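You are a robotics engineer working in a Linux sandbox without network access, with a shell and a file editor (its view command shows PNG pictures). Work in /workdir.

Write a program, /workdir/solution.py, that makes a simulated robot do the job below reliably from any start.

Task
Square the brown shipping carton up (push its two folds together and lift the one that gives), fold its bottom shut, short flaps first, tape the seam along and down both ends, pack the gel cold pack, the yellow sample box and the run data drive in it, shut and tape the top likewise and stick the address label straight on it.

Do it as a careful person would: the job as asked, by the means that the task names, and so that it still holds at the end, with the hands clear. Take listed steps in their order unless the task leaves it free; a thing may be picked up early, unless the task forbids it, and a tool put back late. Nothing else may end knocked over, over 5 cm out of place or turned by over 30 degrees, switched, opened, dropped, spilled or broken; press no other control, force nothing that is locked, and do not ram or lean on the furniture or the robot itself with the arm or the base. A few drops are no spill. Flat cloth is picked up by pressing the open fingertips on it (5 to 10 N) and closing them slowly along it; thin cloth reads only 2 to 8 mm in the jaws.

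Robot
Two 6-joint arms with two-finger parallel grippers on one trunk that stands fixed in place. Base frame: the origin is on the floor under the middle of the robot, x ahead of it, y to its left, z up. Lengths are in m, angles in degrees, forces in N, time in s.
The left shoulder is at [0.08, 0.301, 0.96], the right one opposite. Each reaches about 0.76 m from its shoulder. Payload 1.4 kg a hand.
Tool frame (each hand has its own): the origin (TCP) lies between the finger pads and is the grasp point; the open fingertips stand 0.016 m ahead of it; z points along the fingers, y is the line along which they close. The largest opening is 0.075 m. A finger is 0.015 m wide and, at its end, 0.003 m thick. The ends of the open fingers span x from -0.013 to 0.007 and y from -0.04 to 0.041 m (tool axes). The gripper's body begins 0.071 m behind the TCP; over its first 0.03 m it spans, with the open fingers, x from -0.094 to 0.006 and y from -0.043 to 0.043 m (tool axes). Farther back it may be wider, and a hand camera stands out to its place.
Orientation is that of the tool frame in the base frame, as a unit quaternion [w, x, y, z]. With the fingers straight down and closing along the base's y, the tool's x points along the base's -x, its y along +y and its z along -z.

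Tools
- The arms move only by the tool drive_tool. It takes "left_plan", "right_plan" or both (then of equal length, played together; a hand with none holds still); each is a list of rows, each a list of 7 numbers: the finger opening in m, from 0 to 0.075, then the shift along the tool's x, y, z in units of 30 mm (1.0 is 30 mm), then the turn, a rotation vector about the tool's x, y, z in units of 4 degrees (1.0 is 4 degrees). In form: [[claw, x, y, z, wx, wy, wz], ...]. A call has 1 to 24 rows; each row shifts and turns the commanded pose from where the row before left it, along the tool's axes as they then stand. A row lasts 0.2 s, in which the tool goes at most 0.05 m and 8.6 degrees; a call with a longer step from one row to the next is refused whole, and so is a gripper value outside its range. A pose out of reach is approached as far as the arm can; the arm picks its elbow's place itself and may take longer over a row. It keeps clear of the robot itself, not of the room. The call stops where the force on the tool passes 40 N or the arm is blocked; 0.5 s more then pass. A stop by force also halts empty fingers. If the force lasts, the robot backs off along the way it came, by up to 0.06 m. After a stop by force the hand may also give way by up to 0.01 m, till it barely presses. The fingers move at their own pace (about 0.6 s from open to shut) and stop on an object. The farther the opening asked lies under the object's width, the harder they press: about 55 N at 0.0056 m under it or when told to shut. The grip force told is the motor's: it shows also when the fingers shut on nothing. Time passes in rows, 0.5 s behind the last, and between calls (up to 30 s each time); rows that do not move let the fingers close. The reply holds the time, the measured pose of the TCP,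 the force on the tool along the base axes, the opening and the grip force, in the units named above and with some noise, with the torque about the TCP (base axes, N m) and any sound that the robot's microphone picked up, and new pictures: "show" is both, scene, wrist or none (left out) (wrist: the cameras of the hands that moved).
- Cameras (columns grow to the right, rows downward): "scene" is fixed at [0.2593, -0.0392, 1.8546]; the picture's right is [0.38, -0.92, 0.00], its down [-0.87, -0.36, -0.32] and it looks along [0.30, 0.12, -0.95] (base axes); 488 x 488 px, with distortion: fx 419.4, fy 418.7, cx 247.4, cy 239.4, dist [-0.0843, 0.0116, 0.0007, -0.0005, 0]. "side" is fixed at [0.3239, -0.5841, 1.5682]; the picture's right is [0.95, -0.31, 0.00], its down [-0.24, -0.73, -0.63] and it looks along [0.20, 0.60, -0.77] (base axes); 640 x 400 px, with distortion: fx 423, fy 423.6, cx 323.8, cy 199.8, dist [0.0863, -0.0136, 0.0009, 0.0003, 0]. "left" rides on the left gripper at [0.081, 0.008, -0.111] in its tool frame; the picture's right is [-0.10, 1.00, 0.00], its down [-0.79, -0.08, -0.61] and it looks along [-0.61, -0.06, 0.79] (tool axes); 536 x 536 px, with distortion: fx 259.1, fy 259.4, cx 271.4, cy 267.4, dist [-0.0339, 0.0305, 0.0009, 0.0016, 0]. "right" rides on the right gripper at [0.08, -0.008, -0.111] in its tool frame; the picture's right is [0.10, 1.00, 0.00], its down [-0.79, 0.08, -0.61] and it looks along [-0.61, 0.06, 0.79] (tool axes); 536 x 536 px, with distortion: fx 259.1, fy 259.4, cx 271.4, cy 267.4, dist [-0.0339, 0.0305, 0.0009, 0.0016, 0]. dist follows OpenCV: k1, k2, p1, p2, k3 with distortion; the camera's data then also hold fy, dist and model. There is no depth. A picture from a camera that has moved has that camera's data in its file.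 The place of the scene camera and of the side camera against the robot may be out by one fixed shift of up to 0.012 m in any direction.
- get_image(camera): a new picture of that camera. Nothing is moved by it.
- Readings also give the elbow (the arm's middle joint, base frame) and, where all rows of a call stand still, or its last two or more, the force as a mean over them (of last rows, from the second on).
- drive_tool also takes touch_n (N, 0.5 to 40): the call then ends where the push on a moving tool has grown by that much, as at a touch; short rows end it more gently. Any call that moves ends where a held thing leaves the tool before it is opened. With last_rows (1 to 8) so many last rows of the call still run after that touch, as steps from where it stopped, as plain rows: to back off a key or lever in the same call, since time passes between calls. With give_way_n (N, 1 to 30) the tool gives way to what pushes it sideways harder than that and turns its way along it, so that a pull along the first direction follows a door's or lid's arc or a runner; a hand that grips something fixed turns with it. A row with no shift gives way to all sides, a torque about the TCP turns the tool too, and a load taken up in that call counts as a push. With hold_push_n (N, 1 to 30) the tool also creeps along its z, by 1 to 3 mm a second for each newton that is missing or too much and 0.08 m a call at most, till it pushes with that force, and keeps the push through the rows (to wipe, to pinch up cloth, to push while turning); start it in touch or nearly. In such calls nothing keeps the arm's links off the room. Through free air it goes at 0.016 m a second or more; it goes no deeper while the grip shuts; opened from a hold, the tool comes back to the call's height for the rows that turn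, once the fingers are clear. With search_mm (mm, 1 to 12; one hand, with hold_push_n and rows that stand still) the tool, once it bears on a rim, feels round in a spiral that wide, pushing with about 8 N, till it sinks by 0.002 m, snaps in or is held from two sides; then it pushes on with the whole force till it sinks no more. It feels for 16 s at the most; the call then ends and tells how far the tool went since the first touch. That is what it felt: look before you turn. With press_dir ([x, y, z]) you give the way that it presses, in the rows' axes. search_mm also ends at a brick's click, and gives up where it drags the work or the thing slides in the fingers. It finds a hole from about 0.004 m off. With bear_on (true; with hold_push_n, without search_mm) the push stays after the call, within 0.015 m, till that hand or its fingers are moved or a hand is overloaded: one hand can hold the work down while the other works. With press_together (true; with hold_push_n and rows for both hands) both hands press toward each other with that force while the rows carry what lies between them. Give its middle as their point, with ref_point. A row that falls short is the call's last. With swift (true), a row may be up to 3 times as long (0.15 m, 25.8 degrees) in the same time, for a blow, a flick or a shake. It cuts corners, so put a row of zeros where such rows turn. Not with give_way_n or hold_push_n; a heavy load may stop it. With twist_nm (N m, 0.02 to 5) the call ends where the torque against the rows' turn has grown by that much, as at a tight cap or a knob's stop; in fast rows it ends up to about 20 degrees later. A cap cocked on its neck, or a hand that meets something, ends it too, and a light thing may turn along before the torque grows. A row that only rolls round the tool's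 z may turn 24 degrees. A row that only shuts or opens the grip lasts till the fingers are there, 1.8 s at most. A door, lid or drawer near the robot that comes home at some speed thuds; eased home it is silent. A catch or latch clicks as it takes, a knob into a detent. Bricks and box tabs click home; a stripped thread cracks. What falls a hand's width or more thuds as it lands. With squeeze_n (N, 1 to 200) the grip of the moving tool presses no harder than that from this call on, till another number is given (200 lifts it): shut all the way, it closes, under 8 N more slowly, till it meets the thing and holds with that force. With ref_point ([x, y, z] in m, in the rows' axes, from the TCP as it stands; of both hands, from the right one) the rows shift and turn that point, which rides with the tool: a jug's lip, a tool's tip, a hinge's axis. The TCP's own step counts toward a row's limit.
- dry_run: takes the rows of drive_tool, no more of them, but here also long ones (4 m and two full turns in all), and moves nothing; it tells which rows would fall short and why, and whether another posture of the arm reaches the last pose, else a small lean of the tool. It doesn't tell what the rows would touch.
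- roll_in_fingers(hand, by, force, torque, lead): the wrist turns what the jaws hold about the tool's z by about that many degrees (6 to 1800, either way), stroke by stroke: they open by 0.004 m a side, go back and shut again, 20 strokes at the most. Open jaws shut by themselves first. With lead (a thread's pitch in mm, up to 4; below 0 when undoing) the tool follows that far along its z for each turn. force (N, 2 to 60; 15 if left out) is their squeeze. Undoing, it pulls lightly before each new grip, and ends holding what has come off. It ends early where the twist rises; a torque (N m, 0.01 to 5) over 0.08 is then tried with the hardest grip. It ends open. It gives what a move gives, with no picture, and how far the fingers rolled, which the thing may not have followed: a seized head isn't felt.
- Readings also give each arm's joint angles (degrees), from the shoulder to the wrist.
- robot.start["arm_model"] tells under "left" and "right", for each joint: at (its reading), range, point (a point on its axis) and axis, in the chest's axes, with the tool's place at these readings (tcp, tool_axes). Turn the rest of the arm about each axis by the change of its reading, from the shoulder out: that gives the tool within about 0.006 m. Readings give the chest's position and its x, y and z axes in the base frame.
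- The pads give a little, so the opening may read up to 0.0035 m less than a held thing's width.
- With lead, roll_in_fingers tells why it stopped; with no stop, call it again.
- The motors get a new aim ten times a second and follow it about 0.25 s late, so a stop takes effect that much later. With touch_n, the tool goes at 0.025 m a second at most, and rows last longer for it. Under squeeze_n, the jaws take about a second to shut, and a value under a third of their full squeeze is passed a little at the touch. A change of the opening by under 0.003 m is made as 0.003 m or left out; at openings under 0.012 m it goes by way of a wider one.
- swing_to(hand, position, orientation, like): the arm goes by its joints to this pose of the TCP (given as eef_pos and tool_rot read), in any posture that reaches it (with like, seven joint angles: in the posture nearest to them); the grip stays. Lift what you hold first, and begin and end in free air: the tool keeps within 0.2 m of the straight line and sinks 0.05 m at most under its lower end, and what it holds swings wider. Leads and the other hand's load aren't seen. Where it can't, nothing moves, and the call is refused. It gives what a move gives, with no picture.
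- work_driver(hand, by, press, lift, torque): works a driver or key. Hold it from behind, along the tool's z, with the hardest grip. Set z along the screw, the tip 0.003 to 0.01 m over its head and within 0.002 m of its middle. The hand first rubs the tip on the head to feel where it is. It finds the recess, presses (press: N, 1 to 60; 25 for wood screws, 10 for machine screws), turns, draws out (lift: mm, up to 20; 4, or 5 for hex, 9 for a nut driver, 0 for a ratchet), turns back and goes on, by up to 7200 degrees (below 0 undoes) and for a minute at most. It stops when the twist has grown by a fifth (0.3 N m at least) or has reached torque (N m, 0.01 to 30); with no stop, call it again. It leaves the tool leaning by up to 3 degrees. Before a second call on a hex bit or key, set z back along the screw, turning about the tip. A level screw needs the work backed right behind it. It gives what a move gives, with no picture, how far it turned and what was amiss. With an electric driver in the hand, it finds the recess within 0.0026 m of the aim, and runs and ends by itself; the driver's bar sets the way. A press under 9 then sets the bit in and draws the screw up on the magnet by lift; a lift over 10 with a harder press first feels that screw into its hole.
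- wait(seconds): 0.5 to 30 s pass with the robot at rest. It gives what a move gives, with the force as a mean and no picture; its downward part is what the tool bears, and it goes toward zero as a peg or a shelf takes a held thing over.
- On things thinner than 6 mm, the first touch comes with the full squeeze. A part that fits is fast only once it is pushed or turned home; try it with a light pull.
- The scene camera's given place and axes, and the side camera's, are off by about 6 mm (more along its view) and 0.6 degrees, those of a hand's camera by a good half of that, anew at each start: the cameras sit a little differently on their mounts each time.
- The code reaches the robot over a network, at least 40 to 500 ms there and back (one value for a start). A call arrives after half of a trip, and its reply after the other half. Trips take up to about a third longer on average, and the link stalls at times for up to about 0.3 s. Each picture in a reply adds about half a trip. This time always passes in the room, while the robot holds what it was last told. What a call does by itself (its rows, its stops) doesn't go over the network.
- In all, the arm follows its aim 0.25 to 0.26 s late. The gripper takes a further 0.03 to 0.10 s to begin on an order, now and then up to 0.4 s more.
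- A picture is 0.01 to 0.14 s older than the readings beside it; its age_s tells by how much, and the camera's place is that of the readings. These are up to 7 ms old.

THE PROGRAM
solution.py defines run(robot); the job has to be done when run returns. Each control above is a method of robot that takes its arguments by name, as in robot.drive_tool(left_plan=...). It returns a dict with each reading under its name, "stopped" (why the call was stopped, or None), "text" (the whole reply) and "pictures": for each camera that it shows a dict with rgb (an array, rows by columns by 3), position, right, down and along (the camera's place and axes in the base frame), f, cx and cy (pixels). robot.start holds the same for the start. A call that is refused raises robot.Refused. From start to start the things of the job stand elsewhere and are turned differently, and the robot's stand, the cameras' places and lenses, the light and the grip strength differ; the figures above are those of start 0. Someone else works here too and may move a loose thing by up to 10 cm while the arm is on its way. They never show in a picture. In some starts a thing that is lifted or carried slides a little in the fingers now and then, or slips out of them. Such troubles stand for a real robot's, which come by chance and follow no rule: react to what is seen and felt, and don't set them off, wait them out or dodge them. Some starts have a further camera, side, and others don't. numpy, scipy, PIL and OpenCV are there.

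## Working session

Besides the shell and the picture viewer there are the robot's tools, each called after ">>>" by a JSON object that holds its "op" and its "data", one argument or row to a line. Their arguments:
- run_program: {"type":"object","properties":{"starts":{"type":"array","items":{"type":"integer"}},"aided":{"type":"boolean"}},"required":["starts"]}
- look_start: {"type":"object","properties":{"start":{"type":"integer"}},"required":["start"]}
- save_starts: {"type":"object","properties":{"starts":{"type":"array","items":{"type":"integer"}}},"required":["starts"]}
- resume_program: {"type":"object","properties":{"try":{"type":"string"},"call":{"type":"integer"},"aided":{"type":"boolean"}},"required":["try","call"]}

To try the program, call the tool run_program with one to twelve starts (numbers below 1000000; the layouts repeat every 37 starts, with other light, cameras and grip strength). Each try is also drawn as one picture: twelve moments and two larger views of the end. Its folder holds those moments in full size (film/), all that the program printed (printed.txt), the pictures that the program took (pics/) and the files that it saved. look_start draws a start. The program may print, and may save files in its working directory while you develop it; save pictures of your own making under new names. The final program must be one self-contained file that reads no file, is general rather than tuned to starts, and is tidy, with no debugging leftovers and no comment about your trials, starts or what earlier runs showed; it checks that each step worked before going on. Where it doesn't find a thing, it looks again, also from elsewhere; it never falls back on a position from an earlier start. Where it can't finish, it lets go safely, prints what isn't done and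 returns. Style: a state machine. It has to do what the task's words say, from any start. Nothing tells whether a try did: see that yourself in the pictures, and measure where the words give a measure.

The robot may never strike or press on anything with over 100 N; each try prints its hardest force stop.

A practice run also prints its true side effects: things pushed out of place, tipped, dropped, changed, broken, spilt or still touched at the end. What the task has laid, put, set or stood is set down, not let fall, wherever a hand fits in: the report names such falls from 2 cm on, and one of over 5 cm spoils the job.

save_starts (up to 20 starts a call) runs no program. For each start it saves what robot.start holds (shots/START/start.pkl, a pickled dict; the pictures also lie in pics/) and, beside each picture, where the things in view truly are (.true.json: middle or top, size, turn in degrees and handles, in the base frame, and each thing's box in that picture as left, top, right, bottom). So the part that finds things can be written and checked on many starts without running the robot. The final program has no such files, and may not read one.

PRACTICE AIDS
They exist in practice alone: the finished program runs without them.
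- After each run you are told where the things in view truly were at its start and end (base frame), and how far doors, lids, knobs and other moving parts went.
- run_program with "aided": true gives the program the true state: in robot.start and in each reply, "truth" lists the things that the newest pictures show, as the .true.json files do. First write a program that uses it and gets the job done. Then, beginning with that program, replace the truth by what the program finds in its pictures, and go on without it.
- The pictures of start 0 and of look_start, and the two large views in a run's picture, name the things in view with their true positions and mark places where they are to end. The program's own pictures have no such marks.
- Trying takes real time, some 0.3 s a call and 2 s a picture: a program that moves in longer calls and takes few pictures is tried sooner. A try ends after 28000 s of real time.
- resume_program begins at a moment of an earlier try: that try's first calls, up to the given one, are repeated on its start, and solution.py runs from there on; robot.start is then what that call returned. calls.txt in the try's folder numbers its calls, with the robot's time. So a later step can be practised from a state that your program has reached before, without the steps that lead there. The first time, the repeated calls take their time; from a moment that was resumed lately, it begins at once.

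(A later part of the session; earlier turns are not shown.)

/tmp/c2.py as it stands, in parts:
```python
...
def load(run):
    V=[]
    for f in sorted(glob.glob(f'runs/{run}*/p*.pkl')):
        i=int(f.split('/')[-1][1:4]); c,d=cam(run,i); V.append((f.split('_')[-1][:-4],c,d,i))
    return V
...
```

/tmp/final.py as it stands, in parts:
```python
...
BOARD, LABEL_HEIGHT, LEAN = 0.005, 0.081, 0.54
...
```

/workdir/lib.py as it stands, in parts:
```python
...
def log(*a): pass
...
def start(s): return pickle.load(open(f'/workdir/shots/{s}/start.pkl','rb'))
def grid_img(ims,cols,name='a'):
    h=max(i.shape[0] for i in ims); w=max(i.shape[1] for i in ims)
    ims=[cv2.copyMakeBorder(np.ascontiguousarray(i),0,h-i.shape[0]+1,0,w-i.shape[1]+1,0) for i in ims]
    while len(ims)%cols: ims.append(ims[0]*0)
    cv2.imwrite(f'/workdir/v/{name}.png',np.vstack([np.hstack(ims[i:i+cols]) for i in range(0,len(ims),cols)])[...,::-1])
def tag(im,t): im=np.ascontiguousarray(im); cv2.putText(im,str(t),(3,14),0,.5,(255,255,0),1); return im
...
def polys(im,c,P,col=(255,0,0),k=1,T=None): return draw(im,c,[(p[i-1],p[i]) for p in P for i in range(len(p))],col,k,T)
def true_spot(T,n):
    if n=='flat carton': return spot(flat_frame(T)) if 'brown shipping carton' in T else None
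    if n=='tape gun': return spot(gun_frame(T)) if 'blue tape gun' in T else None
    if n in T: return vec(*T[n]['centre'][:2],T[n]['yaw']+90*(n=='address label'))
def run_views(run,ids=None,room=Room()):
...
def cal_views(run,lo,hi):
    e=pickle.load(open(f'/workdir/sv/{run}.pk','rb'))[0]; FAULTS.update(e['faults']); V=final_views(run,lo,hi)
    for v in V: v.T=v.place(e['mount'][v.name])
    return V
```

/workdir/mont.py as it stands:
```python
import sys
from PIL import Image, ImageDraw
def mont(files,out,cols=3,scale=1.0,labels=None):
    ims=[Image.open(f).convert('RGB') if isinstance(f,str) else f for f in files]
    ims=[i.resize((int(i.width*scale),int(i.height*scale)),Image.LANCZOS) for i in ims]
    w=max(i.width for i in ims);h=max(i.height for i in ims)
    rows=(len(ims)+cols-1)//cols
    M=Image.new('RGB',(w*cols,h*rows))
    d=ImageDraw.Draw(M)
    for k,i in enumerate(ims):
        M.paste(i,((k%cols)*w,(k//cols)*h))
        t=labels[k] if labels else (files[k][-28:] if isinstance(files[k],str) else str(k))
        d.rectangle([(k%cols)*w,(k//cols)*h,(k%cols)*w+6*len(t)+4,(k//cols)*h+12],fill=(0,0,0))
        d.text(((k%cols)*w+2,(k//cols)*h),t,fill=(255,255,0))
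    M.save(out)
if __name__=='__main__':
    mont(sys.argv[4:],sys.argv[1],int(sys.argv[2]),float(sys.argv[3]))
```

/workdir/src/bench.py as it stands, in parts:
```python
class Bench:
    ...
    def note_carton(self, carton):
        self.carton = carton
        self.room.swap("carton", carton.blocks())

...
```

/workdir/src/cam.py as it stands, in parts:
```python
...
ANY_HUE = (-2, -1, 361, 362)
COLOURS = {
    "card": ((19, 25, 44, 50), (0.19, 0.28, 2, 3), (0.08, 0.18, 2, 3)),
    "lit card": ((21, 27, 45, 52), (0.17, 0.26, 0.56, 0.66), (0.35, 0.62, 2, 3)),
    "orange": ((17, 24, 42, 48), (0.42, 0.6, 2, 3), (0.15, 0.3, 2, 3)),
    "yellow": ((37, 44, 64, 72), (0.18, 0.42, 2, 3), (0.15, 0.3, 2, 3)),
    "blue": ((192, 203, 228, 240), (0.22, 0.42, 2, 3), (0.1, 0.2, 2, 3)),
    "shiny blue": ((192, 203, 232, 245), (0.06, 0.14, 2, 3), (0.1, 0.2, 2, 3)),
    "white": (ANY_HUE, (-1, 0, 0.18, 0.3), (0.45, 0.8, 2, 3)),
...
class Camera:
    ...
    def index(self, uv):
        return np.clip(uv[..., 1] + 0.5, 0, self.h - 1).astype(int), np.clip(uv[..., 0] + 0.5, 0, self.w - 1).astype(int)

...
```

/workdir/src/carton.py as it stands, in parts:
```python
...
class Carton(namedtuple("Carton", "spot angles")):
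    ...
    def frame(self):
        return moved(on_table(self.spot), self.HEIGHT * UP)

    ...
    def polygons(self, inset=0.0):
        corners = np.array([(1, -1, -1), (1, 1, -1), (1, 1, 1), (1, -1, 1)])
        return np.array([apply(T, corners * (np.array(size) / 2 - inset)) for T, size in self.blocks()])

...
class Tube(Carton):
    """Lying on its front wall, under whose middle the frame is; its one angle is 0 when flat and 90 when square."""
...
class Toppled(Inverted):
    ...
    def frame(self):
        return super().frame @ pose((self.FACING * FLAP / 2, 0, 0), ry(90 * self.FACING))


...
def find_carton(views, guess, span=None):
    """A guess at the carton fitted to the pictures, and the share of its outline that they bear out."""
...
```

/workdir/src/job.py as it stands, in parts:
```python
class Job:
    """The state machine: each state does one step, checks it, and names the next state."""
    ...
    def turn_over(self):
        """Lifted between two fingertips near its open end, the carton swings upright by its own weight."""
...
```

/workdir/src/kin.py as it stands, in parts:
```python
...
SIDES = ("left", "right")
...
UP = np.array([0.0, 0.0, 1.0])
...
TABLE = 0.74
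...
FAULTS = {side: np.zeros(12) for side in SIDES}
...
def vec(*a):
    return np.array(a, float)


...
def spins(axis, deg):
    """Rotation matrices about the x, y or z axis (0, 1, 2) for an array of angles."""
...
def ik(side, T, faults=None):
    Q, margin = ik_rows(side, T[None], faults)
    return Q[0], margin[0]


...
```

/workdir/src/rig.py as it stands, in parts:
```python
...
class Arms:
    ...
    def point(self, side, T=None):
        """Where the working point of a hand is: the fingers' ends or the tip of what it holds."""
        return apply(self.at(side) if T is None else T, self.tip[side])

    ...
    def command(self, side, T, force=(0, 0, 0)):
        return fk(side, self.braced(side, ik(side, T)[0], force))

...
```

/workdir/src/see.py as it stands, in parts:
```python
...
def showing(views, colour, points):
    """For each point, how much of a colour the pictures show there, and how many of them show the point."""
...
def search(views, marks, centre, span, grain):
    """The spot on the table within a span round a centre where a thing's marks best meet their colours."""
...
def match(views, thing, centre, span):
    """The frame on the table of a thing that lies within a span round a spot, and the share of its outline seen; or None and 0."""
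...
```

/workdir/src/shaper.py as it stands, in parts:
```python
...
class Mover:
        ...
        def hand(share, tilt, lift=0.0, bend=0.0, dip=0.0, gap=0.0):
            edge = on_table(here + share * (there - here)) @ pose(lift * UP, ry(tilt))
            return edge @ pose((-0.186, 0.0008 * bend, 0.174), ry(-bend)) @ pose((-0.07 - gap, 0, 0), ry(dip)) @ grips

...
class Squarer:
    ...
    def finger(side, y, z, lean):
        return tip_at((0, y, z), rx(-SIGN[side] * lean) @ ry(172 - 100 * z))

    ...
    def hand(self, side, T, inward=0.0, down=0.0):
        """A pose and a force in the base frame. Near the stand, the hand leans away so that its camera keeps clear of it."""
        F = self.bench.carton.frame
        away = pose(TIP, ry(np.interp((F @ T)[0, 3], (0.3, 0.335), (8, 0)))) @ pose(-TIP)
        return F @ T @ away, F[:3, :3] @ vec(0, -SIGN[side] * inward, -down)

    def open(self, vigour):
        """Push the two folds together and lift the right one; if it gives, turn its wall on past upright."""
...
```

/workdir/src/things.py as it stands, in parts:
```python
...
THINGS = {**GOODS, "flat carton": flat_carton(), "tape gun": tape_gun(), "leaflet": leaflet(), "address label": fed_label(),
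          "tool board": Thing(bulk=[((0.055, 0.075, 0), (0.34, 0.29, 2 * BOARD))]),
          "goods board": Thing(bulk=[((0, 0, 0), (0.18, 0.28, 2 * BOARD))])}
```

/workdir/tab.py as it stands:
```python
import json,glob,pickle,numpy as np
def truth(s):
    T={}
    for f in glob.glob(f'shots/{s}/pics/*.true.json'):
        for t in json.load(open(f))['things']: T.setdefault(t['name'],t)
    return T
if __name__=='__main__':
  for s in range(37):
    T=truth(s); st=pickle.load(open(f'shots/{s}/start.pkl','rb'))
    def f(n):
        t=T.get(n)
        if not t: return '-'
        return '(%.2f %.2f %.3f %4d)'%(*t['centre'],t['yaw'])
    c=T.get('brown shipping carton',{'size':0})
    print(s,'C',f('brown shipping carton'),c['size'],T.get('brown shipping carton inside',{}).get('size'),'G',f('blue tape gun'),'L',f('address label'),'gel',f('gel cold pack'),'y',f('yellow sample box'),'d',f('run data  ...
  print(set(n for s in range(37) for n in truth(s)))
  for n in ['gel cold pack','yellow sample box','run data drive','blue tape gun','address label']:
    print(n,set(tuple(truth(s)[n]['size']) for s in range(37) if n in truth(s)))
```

View /workdir/v/a.png

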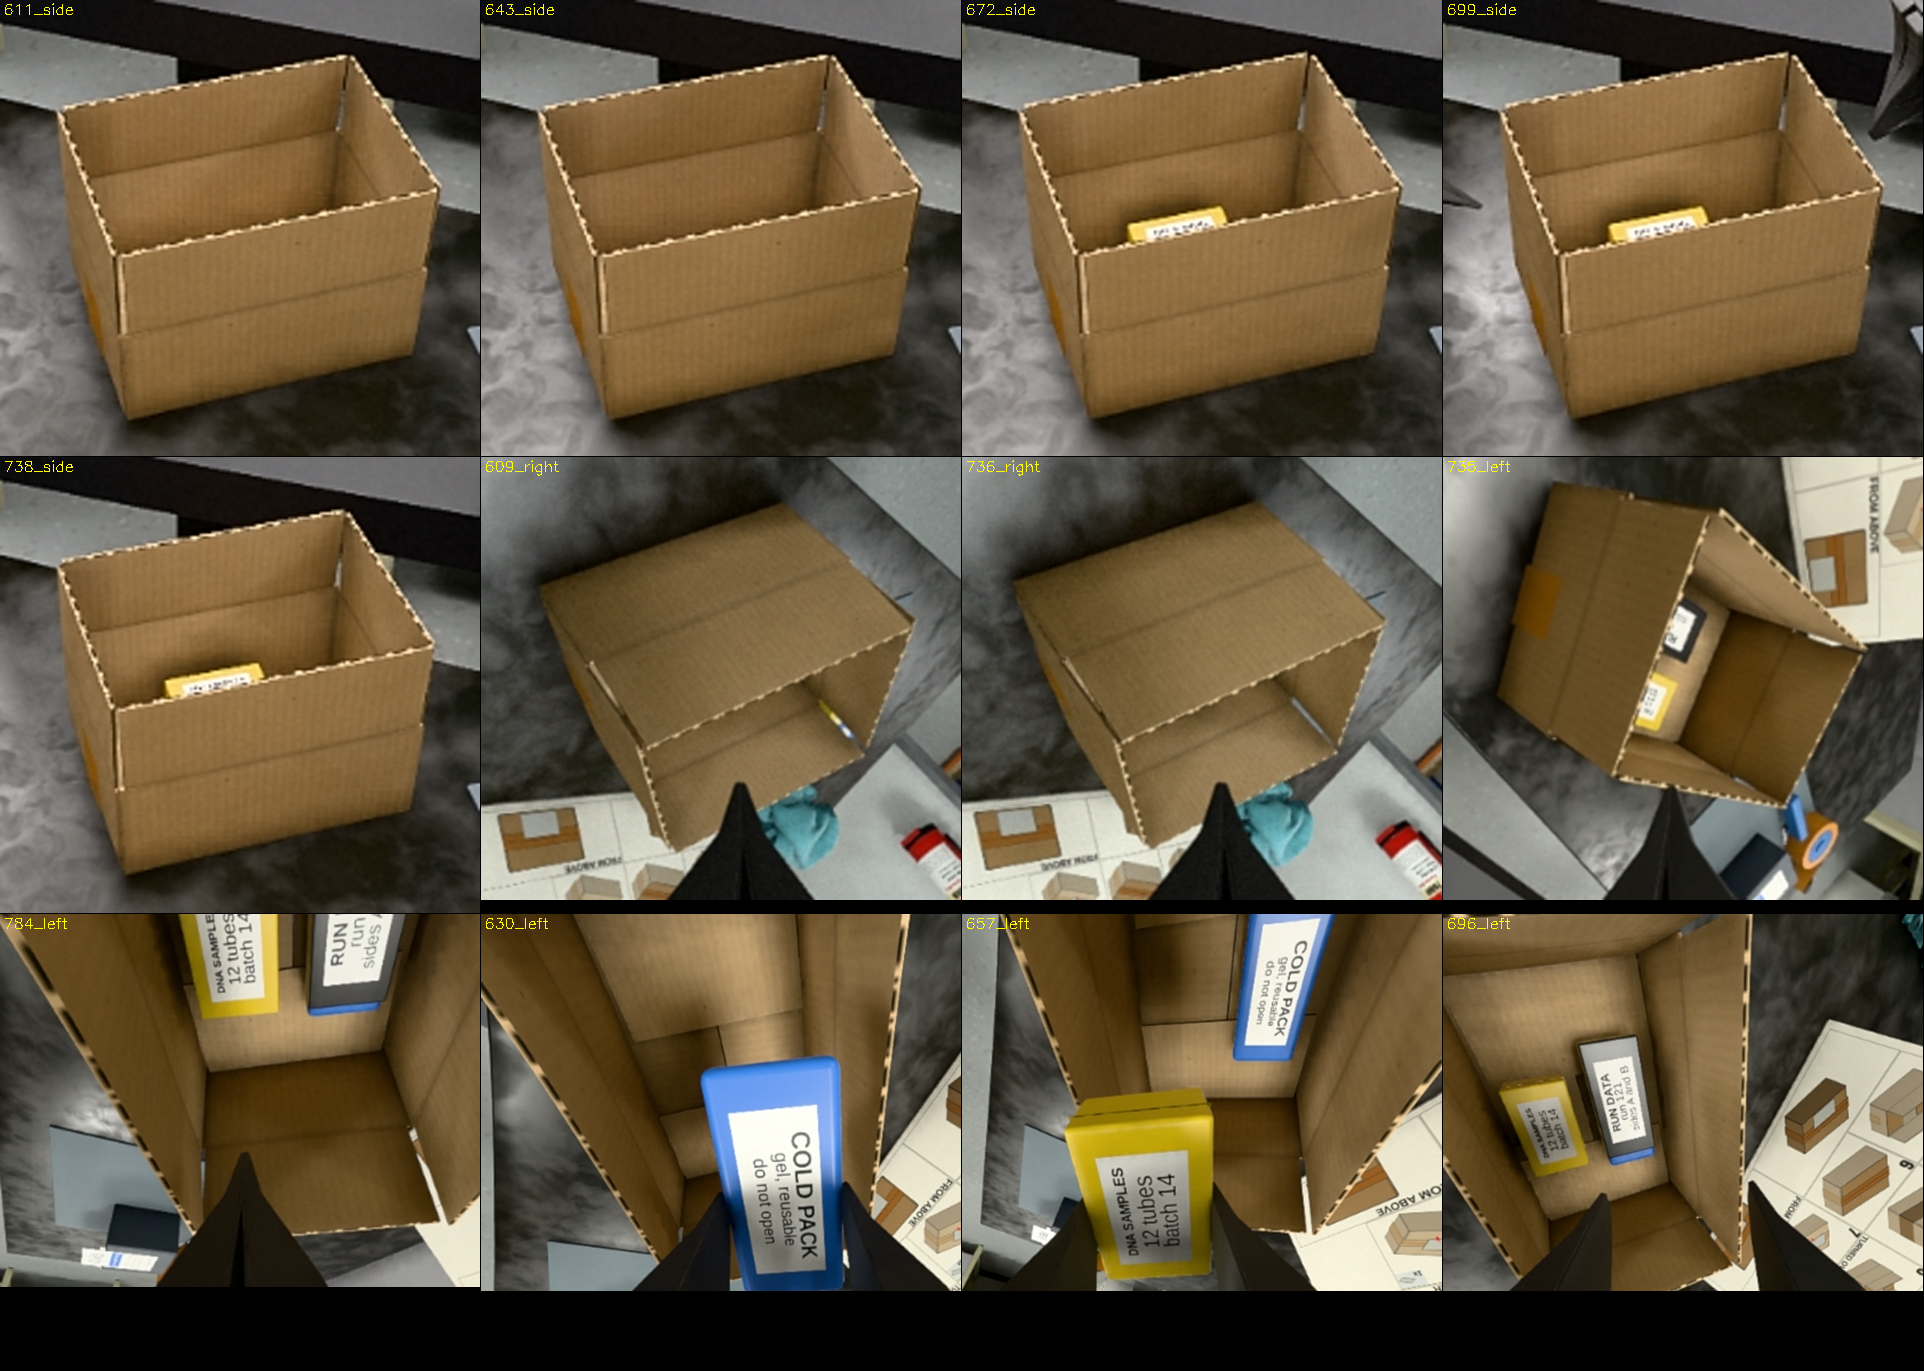

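```bash
cd /workdir; P=runs/123_start300/pics; ls $P | grep -c side.png; python3 mont.py v/a.png 6 0.5 $(ls $P/*_side.png | sed -n 3,32p)
```

```text
68
```

View /workdir/v/a.png

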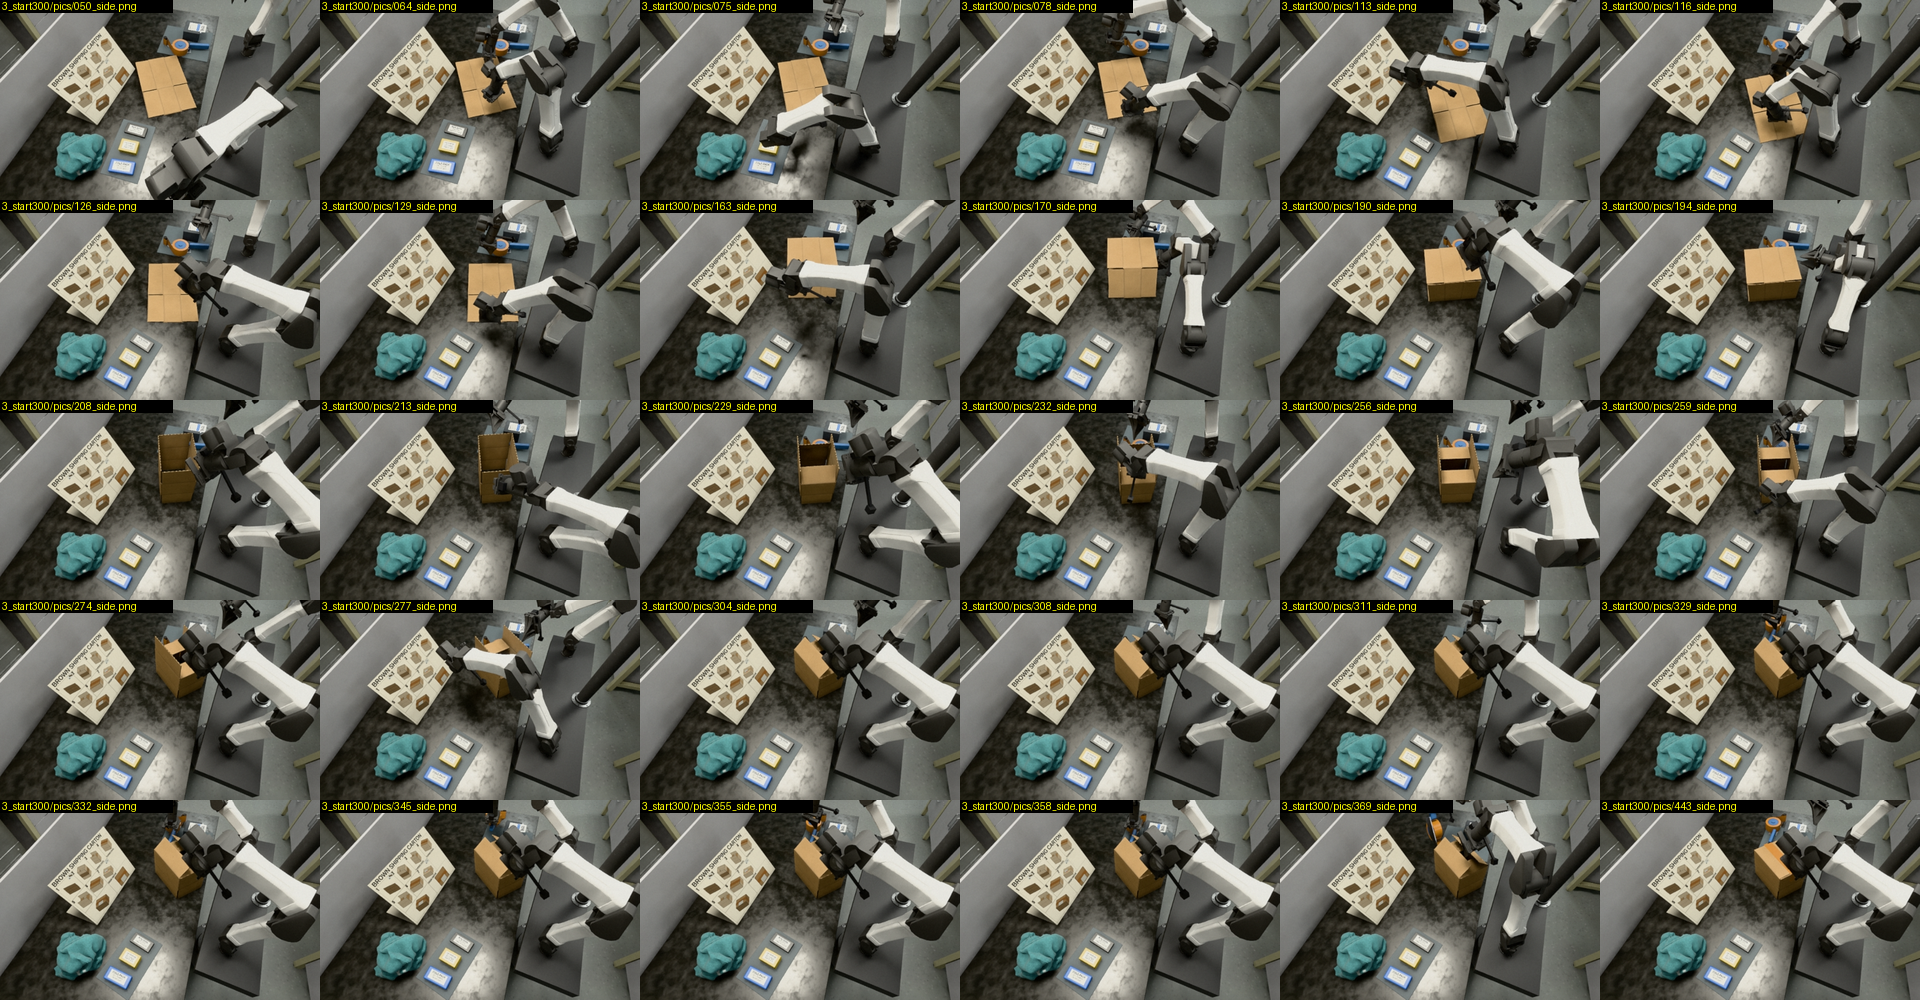

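```bash
cd /workdir; cat > t.py <<'E'
from lib import *
run='123_start300'
ims=[]
for lo,hi,g in ((72,75,Tube(vec(.45,.1,32),(2,))),(110,113,Tube(vec(.4,.2,32),(10,))),(123,126,Tube(vec(.35,.1,20),(5,)))):
    V=cal_views(run,lo,hi); c,s=find_carton(V,g,vec(.13,.13,30)); c,s=find_carton(V,c); print([v.i for v in V],c,s)
    if lo==72: c0=c
    if lo<120:
      for v in V:
        if v.name!='scene': ims.append(tag(polys(v.rgb.copy(),v,c.polygons(),(0,255,0)),v.i))
for v in cal_views(run,77,80):
    ims.append(tag(polys(v.rgb.copy(),v,c0.polygons(),(0,255,0)),v.i))
grid_img(ims,4)
print(true_spot(truth(4),'flat carton'), FAULTS)
class R: start=start(0)
f=dict(FAULTS); job=Job(R); FAULTS.update(f); job.bench.note_carton(c0); S=job.squarer
for side,y in (('left',.123),('right',-.293)):
    T,F=S.hand(side,S.finger(side,y,0,S.LEAN[side]),1,0); q,m=ik(side,T); print(side,T[:3,3],q,m,(job.arms.point(side,job.arms.command(side,T,20*F))-job.arms.point(side,T))@c0.frame[:3,:3])
E
./p t.py; sed -n 68,108p runs/123_start300/calls.txt | tr '\n' ';'
```

```text
[73, 74, 75] Tube(spot=array([ 0.401,  0.082, 32.508]), angles=array([3.77])) 0.6954314720812182
[110, 111, 112, 113] Tube(spot=array([ 0.299,  0.178, 35.435]), angles=array([3.282])) 0.7393617021276596
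[123, 124, 125, 126] Tube(spot=array([ 0.368,  0.11 , 21.952]), angles=array([3.846])) 0.7203065134099617
[ 0.413  0.067 35.17 ] {'left': array([ 0.009, -0.   , -0.005,  0.071, -0.015, -0.679, -0.001, -0.369, -0.29 ,  2.588,  2.152,  0.384]), 'right': array([ 0.   , -0.001, -0.002, -0.432, -0.379, -0.44 , -0.001,  0.058, -0.286,  0.646, -1.411, -1.565])}
left [0.331 0.189 0.755] [ 11.302  19.606 144.006  -3.309  80.146  46.438] 30.993785626273564 [ 0.036 -0.115  0.083]
right [ 0.557 -0.166  0.756] [ 16.973  73.055  39.39   59.134  90.603 -14.455] 8.56789652210077 [-0.021  0.135  0.001]
68 146.2 s drive_tool;69 148.2 s drive_tool;70 149.6 s drive_tool;71 151.1 s drive_tool;72 152.7 s drive_tool;73 154.3 s drive_tool;74 156.1 s drive_tool;75 157.9 s drive_tool;76 159.9 s drive_tool;77 161.5 s drive_tool;78 163.4 s drive_tool;79 165.2 s drive_tool;80 167.0 s drive_tool;81 168.5 s drive_tool;82 170.6 s drive_tool;83 176.3 s drive_tool;84 177.5 s drive_tool;85 180.3 s drive_tool;86 186.3 s drive_tool;87 186.8 s get_image;88 187.5 s get_image;89 188.3 s get_image;90 189.0 s get_image;91 193.2 s drive_tool;92 193.7 s get_image;93 194.4 s get_image;94 195.2 s get_image;95 195.9 s get_image;96 202.1 s drive_tool;97 205.7 s drive_tool;98 208.7 s drive_tool;99 209.2 s get_image;100 209.9 s get_image;101 210.8 s get_image;102 211.5 s get_image;103 215.1 s drive_tool;104 215.5 s get_image;105 216.2 s get_image;106 217.0 s get_image;107 217.7 s get_image;108 219.8 s drive_tool;
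```

View /workdir/v/a.png

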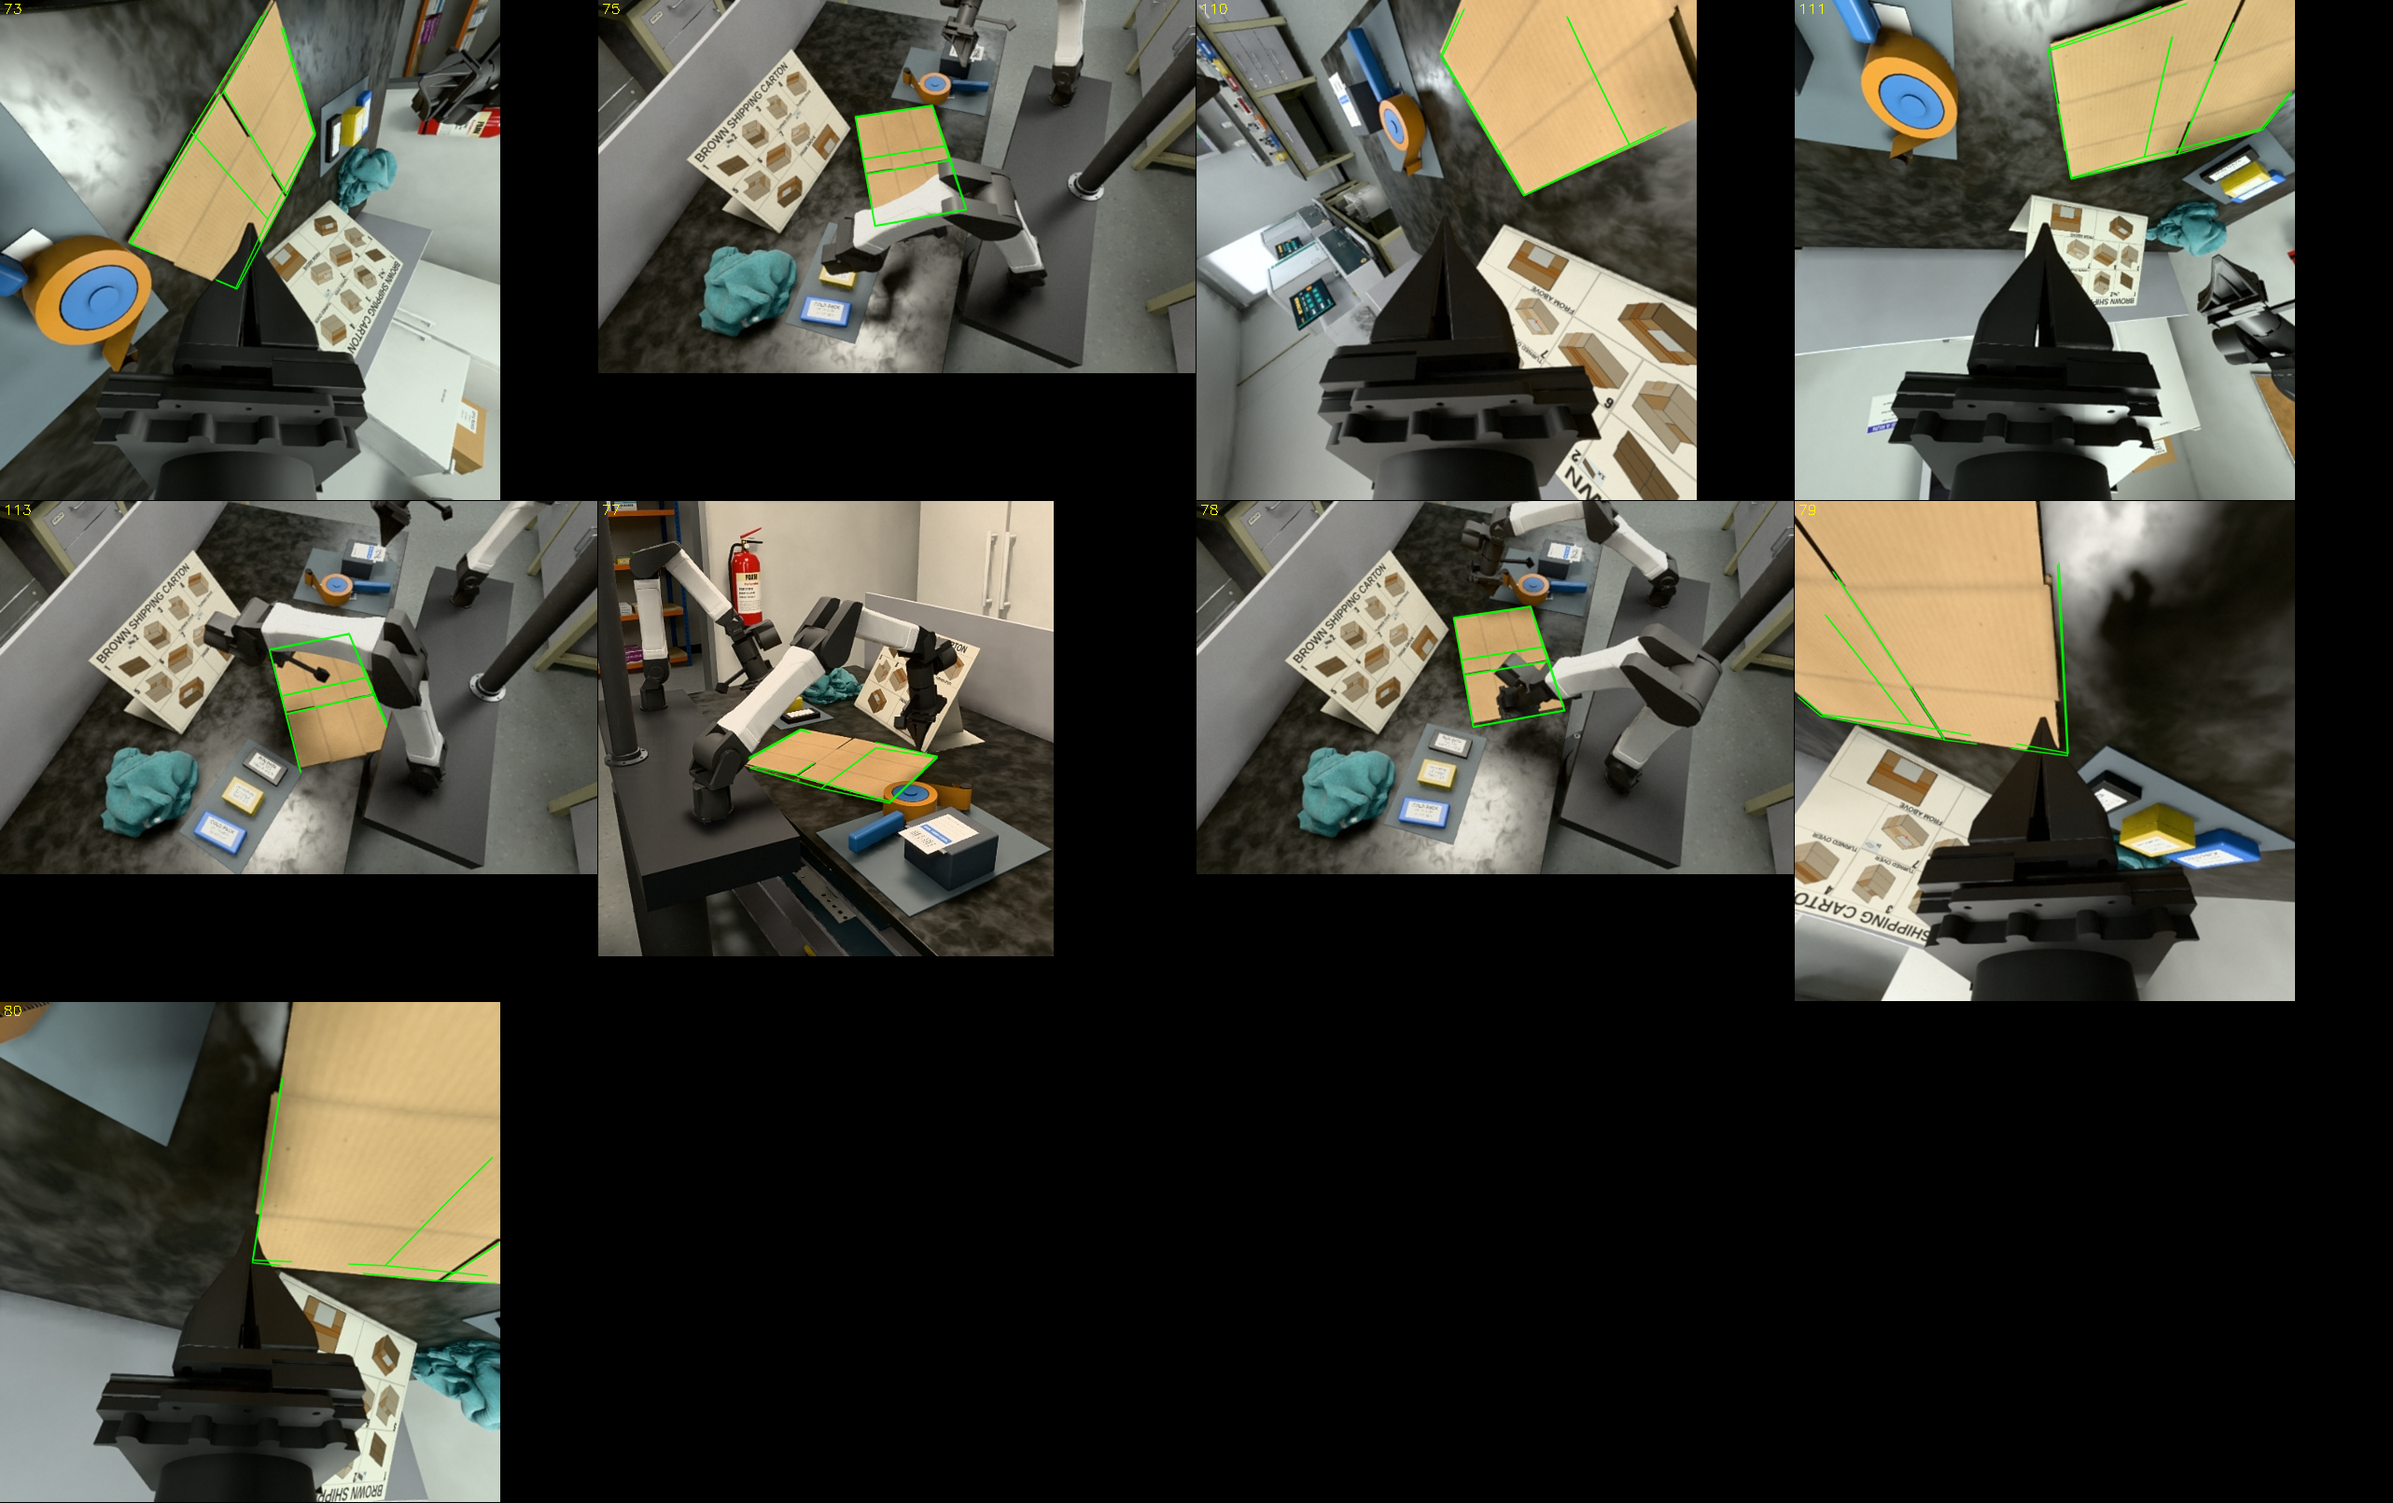

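```bash
cd /workdir; cat > t.py <<'E'
from lib import *
from collections import defaultdict
D=defaultdict(list); seen=set()
for f in sorted(glob.glob('runs/*/log.txt'))[::-1]:
    run=f.split('/')[1]
    if int(run[:3])<60: continue
    st=None
    for l in open(f):
        if l.startswith('STATE'): st=l.split()[1]
        m=re.match(r'(!! )?find (.*?) p(\d+) (\[.*?\]) err (\[.*?\]|None) ([\d.]+) ([\d.]+) (\w+)',l)
        if m: D[m[2],st=='survey'].append((float(m[6]),float(m[7]),run,int(m[3]),eval(m[5]),m[8]))
for k,v in sorted(D.items()):
    ok=[x for x in v if x[4] and np.abs(x[4]).max()<12]; a=np.array([x[:2] for x in ok])
    print(k,len(v),len(ok),'score',np.percentile(a[:,0],(0,2,10,50)),'share',np.percentile(a[:,1],(0,2,10,50)),'prod',np.percentile(a.prod(1),(0,2,10,50)),THINGS[k[0]].least)
    for x in v:
        if x not in ok and x[4] and x[5]=='True': print('      ',x)
print(len(set(x[2][4:] for x in D['address label',True])))
# top flap angles before folding
for f in sorted(glob.glob('runs/*/log.txt')):
    run=f.split('/')[1]; t=open(f).read()
    m=re.search(r'STATE turn_over.*?\nSTATE pack',t,re.S)
    if m and int(run[:3])>=60:
        l=[x for x in m[0].split('\n') if x.startswith('SEE')][-1]
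        if ' t [' in l: print(run,l.split(']')[1]+']',l[l.index(' t ['):])
E
./p t.py
```

```text
('address label', False) 53 53 score [0.58 0.58 0.61 0.69] share [0.69  0.72  0.752 0.95 ] prod [0.418 0.432 0.496 0.63 ] 0.45
('address label', True) 94 94 score [0.54 0.55 0.59 0.69] share [0.73  0.773 0.82  0.955] prod [0.394 0.486 0.528 0.649] 0.45
('gel cold pack', False) 76 76 score [0.58  0.675 0.725 0.815] share [0.51 0.54 0.65 0.85] prod [0.347 0.36  0.499 0.679] 0.5
('gel cold pack', True) 94 94 score [0.6   0.669 0.693 0.79 ] share [0.53  0.623 0.71  0.86 ] prod [0.318 0.429 0.493 0.679] 0.5
('leaflet', True) 97 49 score [0.66  0.756 0.788 0.85 ] share [0.5   0.5   0.546 0.69 ] prod [0.35  0.408 0.45  0.576] 0.5
       (0.8, 0.42, '060_start4', 20, [-4.0, 16.0, -1.0], 'True')
('run data drive', False) 96 80 score [0.46  0.623 0.749 0.815] share [0.2   0.236 0.3   0.5  ] prod [0.159 0.169 0.224 0.403] 0.5
       (0.6, 0.45, '080_start38', 159, [-137.0, -520.0, 44.0], 'True')
       (0.61, 0.37, '080_start38', 175, [-101.0, -695.0, 57.0], 'True')
('run data drive', True) 94 94 score [0.67  0.679 0.713 0.78 ] share [0.35  0.467 0.553 0.68 ] prod [0.262 0.33  0.401 0.532] 0.5
('tape gun', False) 369 360 score [0.32 0.47 0.58 0.78] share [0.34  0.552 0.669 0.84 ] prod [0.122 0.284 0.435 0.647] 0.42
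('tape gun', True) 94 94 score [0.49  0.549 0.573 0.79 ] share [0.7   0.736 0.769 0.88 ] prod [0.385 0.409 0.505 0.685] 0.42
('yellow sample box', False) 102 81 score [0.33  0.496 0.65  0.75 ] share [0.28  0.446 0.7   0.86 ] prod [0.115 0.211 0.476 0.635] 0.5
('yellow sample box', True) 94 94 score [0.53  0.589 0.62  0.72 ] share [0.47  0.634 0.72  0.86 ] prod [0.249 0.406 0.458 0.63 ] 0.5
81
077_start43  [1.0, -2.0, 2.0, 3.0]  t [0, 0, 1, 0]
077_start49  [1.0, 2.0, 0.0, -2.0]  t [0, 0, 0, 1]
080_start38  [1.0, -1.0, 1.0, 2.0]  t [0, 0, 0, 1]
080_start40  [2.0, -0.0, 2.0, -1.0]  t [0, 0, 1, 1]
080_start82  [-0.0, -0.0, 2.0, 1.0]  t [0, 0, 1, 1]
080_start83  [5.0, -0.0, -0.0, 3.0]  t [0, 0, 1, 1]
080_start85  [2.0, -2.0, 1.0, -2.0]  t [2, 0, 1, 0]
080_start88  [0.0, 0.0, 1.0, 1.0]  t [0, 0, 0, 1]
080_start94  [1.0, 1.0, 1.0, 2.0]  t [0, 0, 1, 1]
080_start96  [-0.0, -1.0, 1.0, 1.0]  t [0, 0, 0, 1]
081_start106  [2.0, -2.0, 4.0, 4.0]  t [0, 0, 1, 1]
081_start127  [1.0, 1.0, 2.0, 2.0]  t [0, 0, 1, 1]
081_start132  [-0.0, -1.0, 1.0, -1.0]  t [0, 0, 0, 1]
081_start134  [1.0, 0.0, -1.0, -1.0]  t [0, 0, 0, 1]
081_start136  [2.0, 2.0, 2.0, 2.0]  t [1, 0, 1, 1]
081_start144  [2.0, 0.0, 2.0, 1.0]  t [0, 0, 0, 1]
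081_start38  [0.0, -1.0, 1.0, 1.0]  t [0, 0, 0, 1]
081_start85  [1.0, 0.0, 2.0, -1.0]  t [0, 0, 1, 1]
081_start88  [1.0, 0.0, 1.0, -1.0]  t [0, 0, 0, 1]
081_start94  [1.0, 0.0, 2.0, 1.0]  t [0, 0, 0, 1]
087_start150  [0.0, -0.0, 3.0, 3.0]  t [0, 0, 1, 1]
087_start153  [1.0, 1.0, 0.0, 1.0]  t [0, 1, 0, 2]
087_start154  [1.0, 1.0, 1.0, 7.0]  t [0, 0, 1, 1]
087_start156  [0.0, -0.0, 2.0, 2.0]  t [0, 0, 1, 1]
087_start161  [-0.0, -1.0, 1.0, 2.0]  t [0, 0, 1, 0]
087_start163  [1.0, 0.0, 5.0, -0.0]  t [0, 0, 1, 1]
087_start165  [2.0, -0.0, 1.0, 1.0]  t [0, 0, 0, 1]
087_start166  [1.0, 1.0, 1.0, 2.0]  t [0, 0, 0, 1]
087_start170  [0.0, -0.0, 3.0, 2.0]  t [0, 0, 0, 1]
091_start155  [2.0, -0.0, 1.0, 3.0]  t [0, 0, 1, 1]
091_start158  [6.0, 11.0, 1.0, -5.0]  t [-1, 0, None, 14]
091_start172  [-0.0, -1.0, 3.0, -0.0]  t [0, 0, 1, 1]
091_start174  [1.0, 1.0, 1.0, 2.0]  t [0, 0, 0, 1]
091_start178  [1.0, 0.0, 1.0, 2.0]  t [0, 0, 1, 1]
091_start179  [0.0, 0.0, 1.0, 1.0]  t [0, 0, 0, 1]
091_start182  [1.0, 0.0, 2.0, 2.0]  t [0, 0, 0, 1]
091_start183  [0.0, -1.0, 3.0, 4.0]  t [0, 1, 0, 1]
091_start184  [1.0, 1.0, 2.0, 4.0]  t [2, 0, 1, 1]
092_start158  [4.0, 0.0, 3.0, -1.0]  t [0, 0, 1, 1]
093_start158  [5.0, -1.0, 12.0, 0.0]  t [-1, 0, 1, 14]
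095_start185  [1.0, 1.0, 4.0, 2.0]  t [0, 0, 1, 1]
095_start195  [2.0, 0.0, 3.0, 1.0]  t [0, 0, 1, 1]
095_start203  [1.0, -0.0, 2.0, 0.0]  t [0, 0, 0, 1]
095_start204  [2.0, -2.0, -0.0, 3.0]  t [0, 0, 1, 1]
095_start207  [0.0, -1.0, 2.0, 0.0]  t [0, 0, 0, 1]
095_start208  [2.0, -0.0, 1.0, 2.0]  t [1, 0, 0, 1]
095_start212  [3.0, 2.0, 0.0, 1.0]  t [0, 0, 1, 1]
095_start213  [1.0, -1.0, 1.0, 3.0]  t [0, 0, 1, 1]
095_start214  [0.0, 0.0, 3.0, 1.0]  t [0, 0, 0, 1]
095_start218  [3.0, -1.0, 1.0, 3.0]  t [0, 0, 0, 1]
096_start206  [2.0, 0.0, 1.0, 2.0]  t [0, 0, 1, 1]
101_start222  [1.0, 1.0, 2.0, 1.0]  t [0, 0, 1, 1]
101_start227  [1.0, 6.0, 2.0, 0.0]  t [5, -1, 1, 1]
101_start230  [2.0, 1.0, 3.0, 2.0]  t [0, 0, 1, 1]
101_start236  [1.0, 1.0, 2.0, 1.0]  t [0, 0, 0, 1]
101_start238  [1.0, -0.0, 1.0, 1.0]  t [0, 0, 0, 1]
101_start242  [1.0, -1.0, 1.0, 3.0]  t [0, 0, 0, 1]
101_start243  [2.0, 0.0, 1.0, 2.0]  t [0, 0, 0, 1]
101_start245  [3.0, 0.0, 2.0, 3.0]  t [0, 0, 1, 1]
101_start247  [1.0, 1.0, 2.0, 1.0]  t [0, 0, 1, 1]
101_start248  [1.0, -1.0, 1.0, 3.0]  t [0, 0, 1, 1]
101_start254  [2.0, -1.0, 2.0, 2.0]  t [0, 0, 1, 1]
101_start256  [2.0, 0.0, 1.0, 2.0]  t [0, 0, 1, 1]
118_start281  [-0.0, -1.0, 4.0, 2.0]  t [0, 0, 0, 1]
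118_start287  [2.0, 3.0, 5.0, 1.0]  t [0, 0, 0, 1]
118_start291  [1.0, -0.0, 1.0, 2.0]  t [-1, 1, 0, 1]
```

```bash
cd /workdir; cat > mk2.py <<'E'
from lib import *
S={}
for f in sorted(glob.glob('runs/*/log.txt')):
    run=f.split('/')[1]; t=open(f).read()
    if int(run[:3])<60 or not t.startswith('STATE survey'): continue
    t=t.split('STATE square')[0]; P={m[1]:int(m[2]) for m in re.finditer(r'find (.*?) p(\d+) ',t)}
    if 'address label' not in P: continue
    p=int(re.search(r'find leaflet p(\d+)',t)[1]); V=run_views(run,range(p-3,P['address label']+1)); fixed=[v for v in V if v.name not in SIDES]
    for v in V: del v.d
    S[int(run.split('start')[1])]=(fixed,[v for v in V if v.i==P['yellow sample box']],[v for v in V if v.i==P['tape gun']])
for f in sorted(glob.glob('sv/*.pk')):
    e,fixed,rest=pickle.load(open(f,'rb')); S[int(f[:-3].split('start')[1])]=(fixed,rest[2:3],rest[3:4])
pickle.dump(S,open('sv.pk','wb')); print(len(S))
E
./p mk2.py; cat > t.py <<'E'
from lib import *
import sys
S=pickle.load(open('sv.pk','rb'))
COLOURS['dull']=(ANY_HUE,(-1,0,0.25,0.4),(-1,0,0.5,0.9))
COLOURS['pale blue']=((192,203,232,245),(0.12,0.28,2,3),(0.3,0.55,2,3))
def search2(views, marks, centre, span, grain, shun):
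    random, grain = np.random.default_rng(0), vec(grain[0], *grain)
    X = centre + span * random.uniform(-1, 1, (int(np.prod(2 * np.asarray(span) / grain + 1)) + 100, 3))
    for shrink in (0.7, 0.5, 0.3, 0.15, 0.07, 0):
        R, places = spins(2, X[:, 2]).transpose(0, 2, 1), X[:, None] * (1, 1, 0) + TABLE * UP
        shares = [showing(views, colour, points @ R + places)[0].mean(1) for colour, points in marks]
        score = np.exp(np.log(shares).mean(0))*(np.linalg.norm(X[:,:2]-shun[:2],axis=1)>.05)
        best = X[np.argsort(-score)[:30]]
        X = np.vstack([best, np.repeat(best, 12, 0) + random.normal(0, shrink, (360, 3)) * np.minimum(grain, span)])
    return best[0], score.max()
L=THINGS['address label']
for cols in [(('blue','dark'),('pale blue','dark')),(('pale blue','dull'),('shiny blue','dull'))][int(sys.argv[1])]:
    marks=[(c,p) for c,(_,p) in zip(('white','white',*cols),L.marks)]; o=[]
    for s,(fixed,g,near) in S.items():
        t=true_spot(truth(s%37),'address label')
        if t is None or (s%3 and s!=301): continue
        V=fixed+near; a=search(V,marks,t,vec(.01,.01,5),L.grain)[1]; b=search2(V,marks,vec(.42,-.36,0),vec(.27,.3,50),(.014,20),t)[1]; o.append((round(a-b,2),round(a,2),round(b,2),s))
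        for v in V: v.maps={}
    A=np.array(o); print(cols,len(o),'true',np.percentile(A[:,1],(0,10,50)),'false',np.percentile(A[:,2],(50,90,100)),np.array(sorted(o)[:4]).tolist(),flush=True)
E
export OMP_NUM_THREADS=1; time (python3 t.py 0 > o0 2>&1 & python3 t.py 1 > o1 2>&1; wait); cat o0 o1
```

```text
102
('blue', 'dark') 29 true [0.41  0.538 0.64 ] false [0.41  0.456 0.55 ] [[-0.06, 0.41, 0.48, 301.0], [0.08, 0.63, 0.55, 174.0], [0.09, 0.53, 0.44, 150.0], [0.13, 0.54, 0.41, 132.0]]
('pale blue', 'dark') 29 true [0.56  0.608 0.69 ] false [0.43 0.48 0.53] [[0.09, 0.56, 0.47, 301.0], [0.13, 0.61, 0.48, 132.0], [0.16, 0.69, 0.53, 174.0], [0.18, 0.59, 0.41, 183.0]]
('pale blue', 'dull') 29 true [0.66  0.678 0.79 ] false [0.46  0.512 0.58 ] [[0.15, 0.66, 0.51, 132.0], [0.15, 0.67, 0.52, 301.0], [0.21, 0.71, 0.5, 207.0], [0.21, 0.79, 0.58, 174.0]]
('shiny blue', 'dull') 29 true [0.68  0.724 0.81 ] false [0.49 0.54 0.64] [[0.16, 0.69, 0.53, 132.0], [0.19, 0.74, 0.54, 301.0], [0.2, 0.83, 0.64, 195.0], [0.21, 0.75, 0.54, 207.0]]
real	0m22.308s
user	0m25.502s
sys	0m6.236s
```

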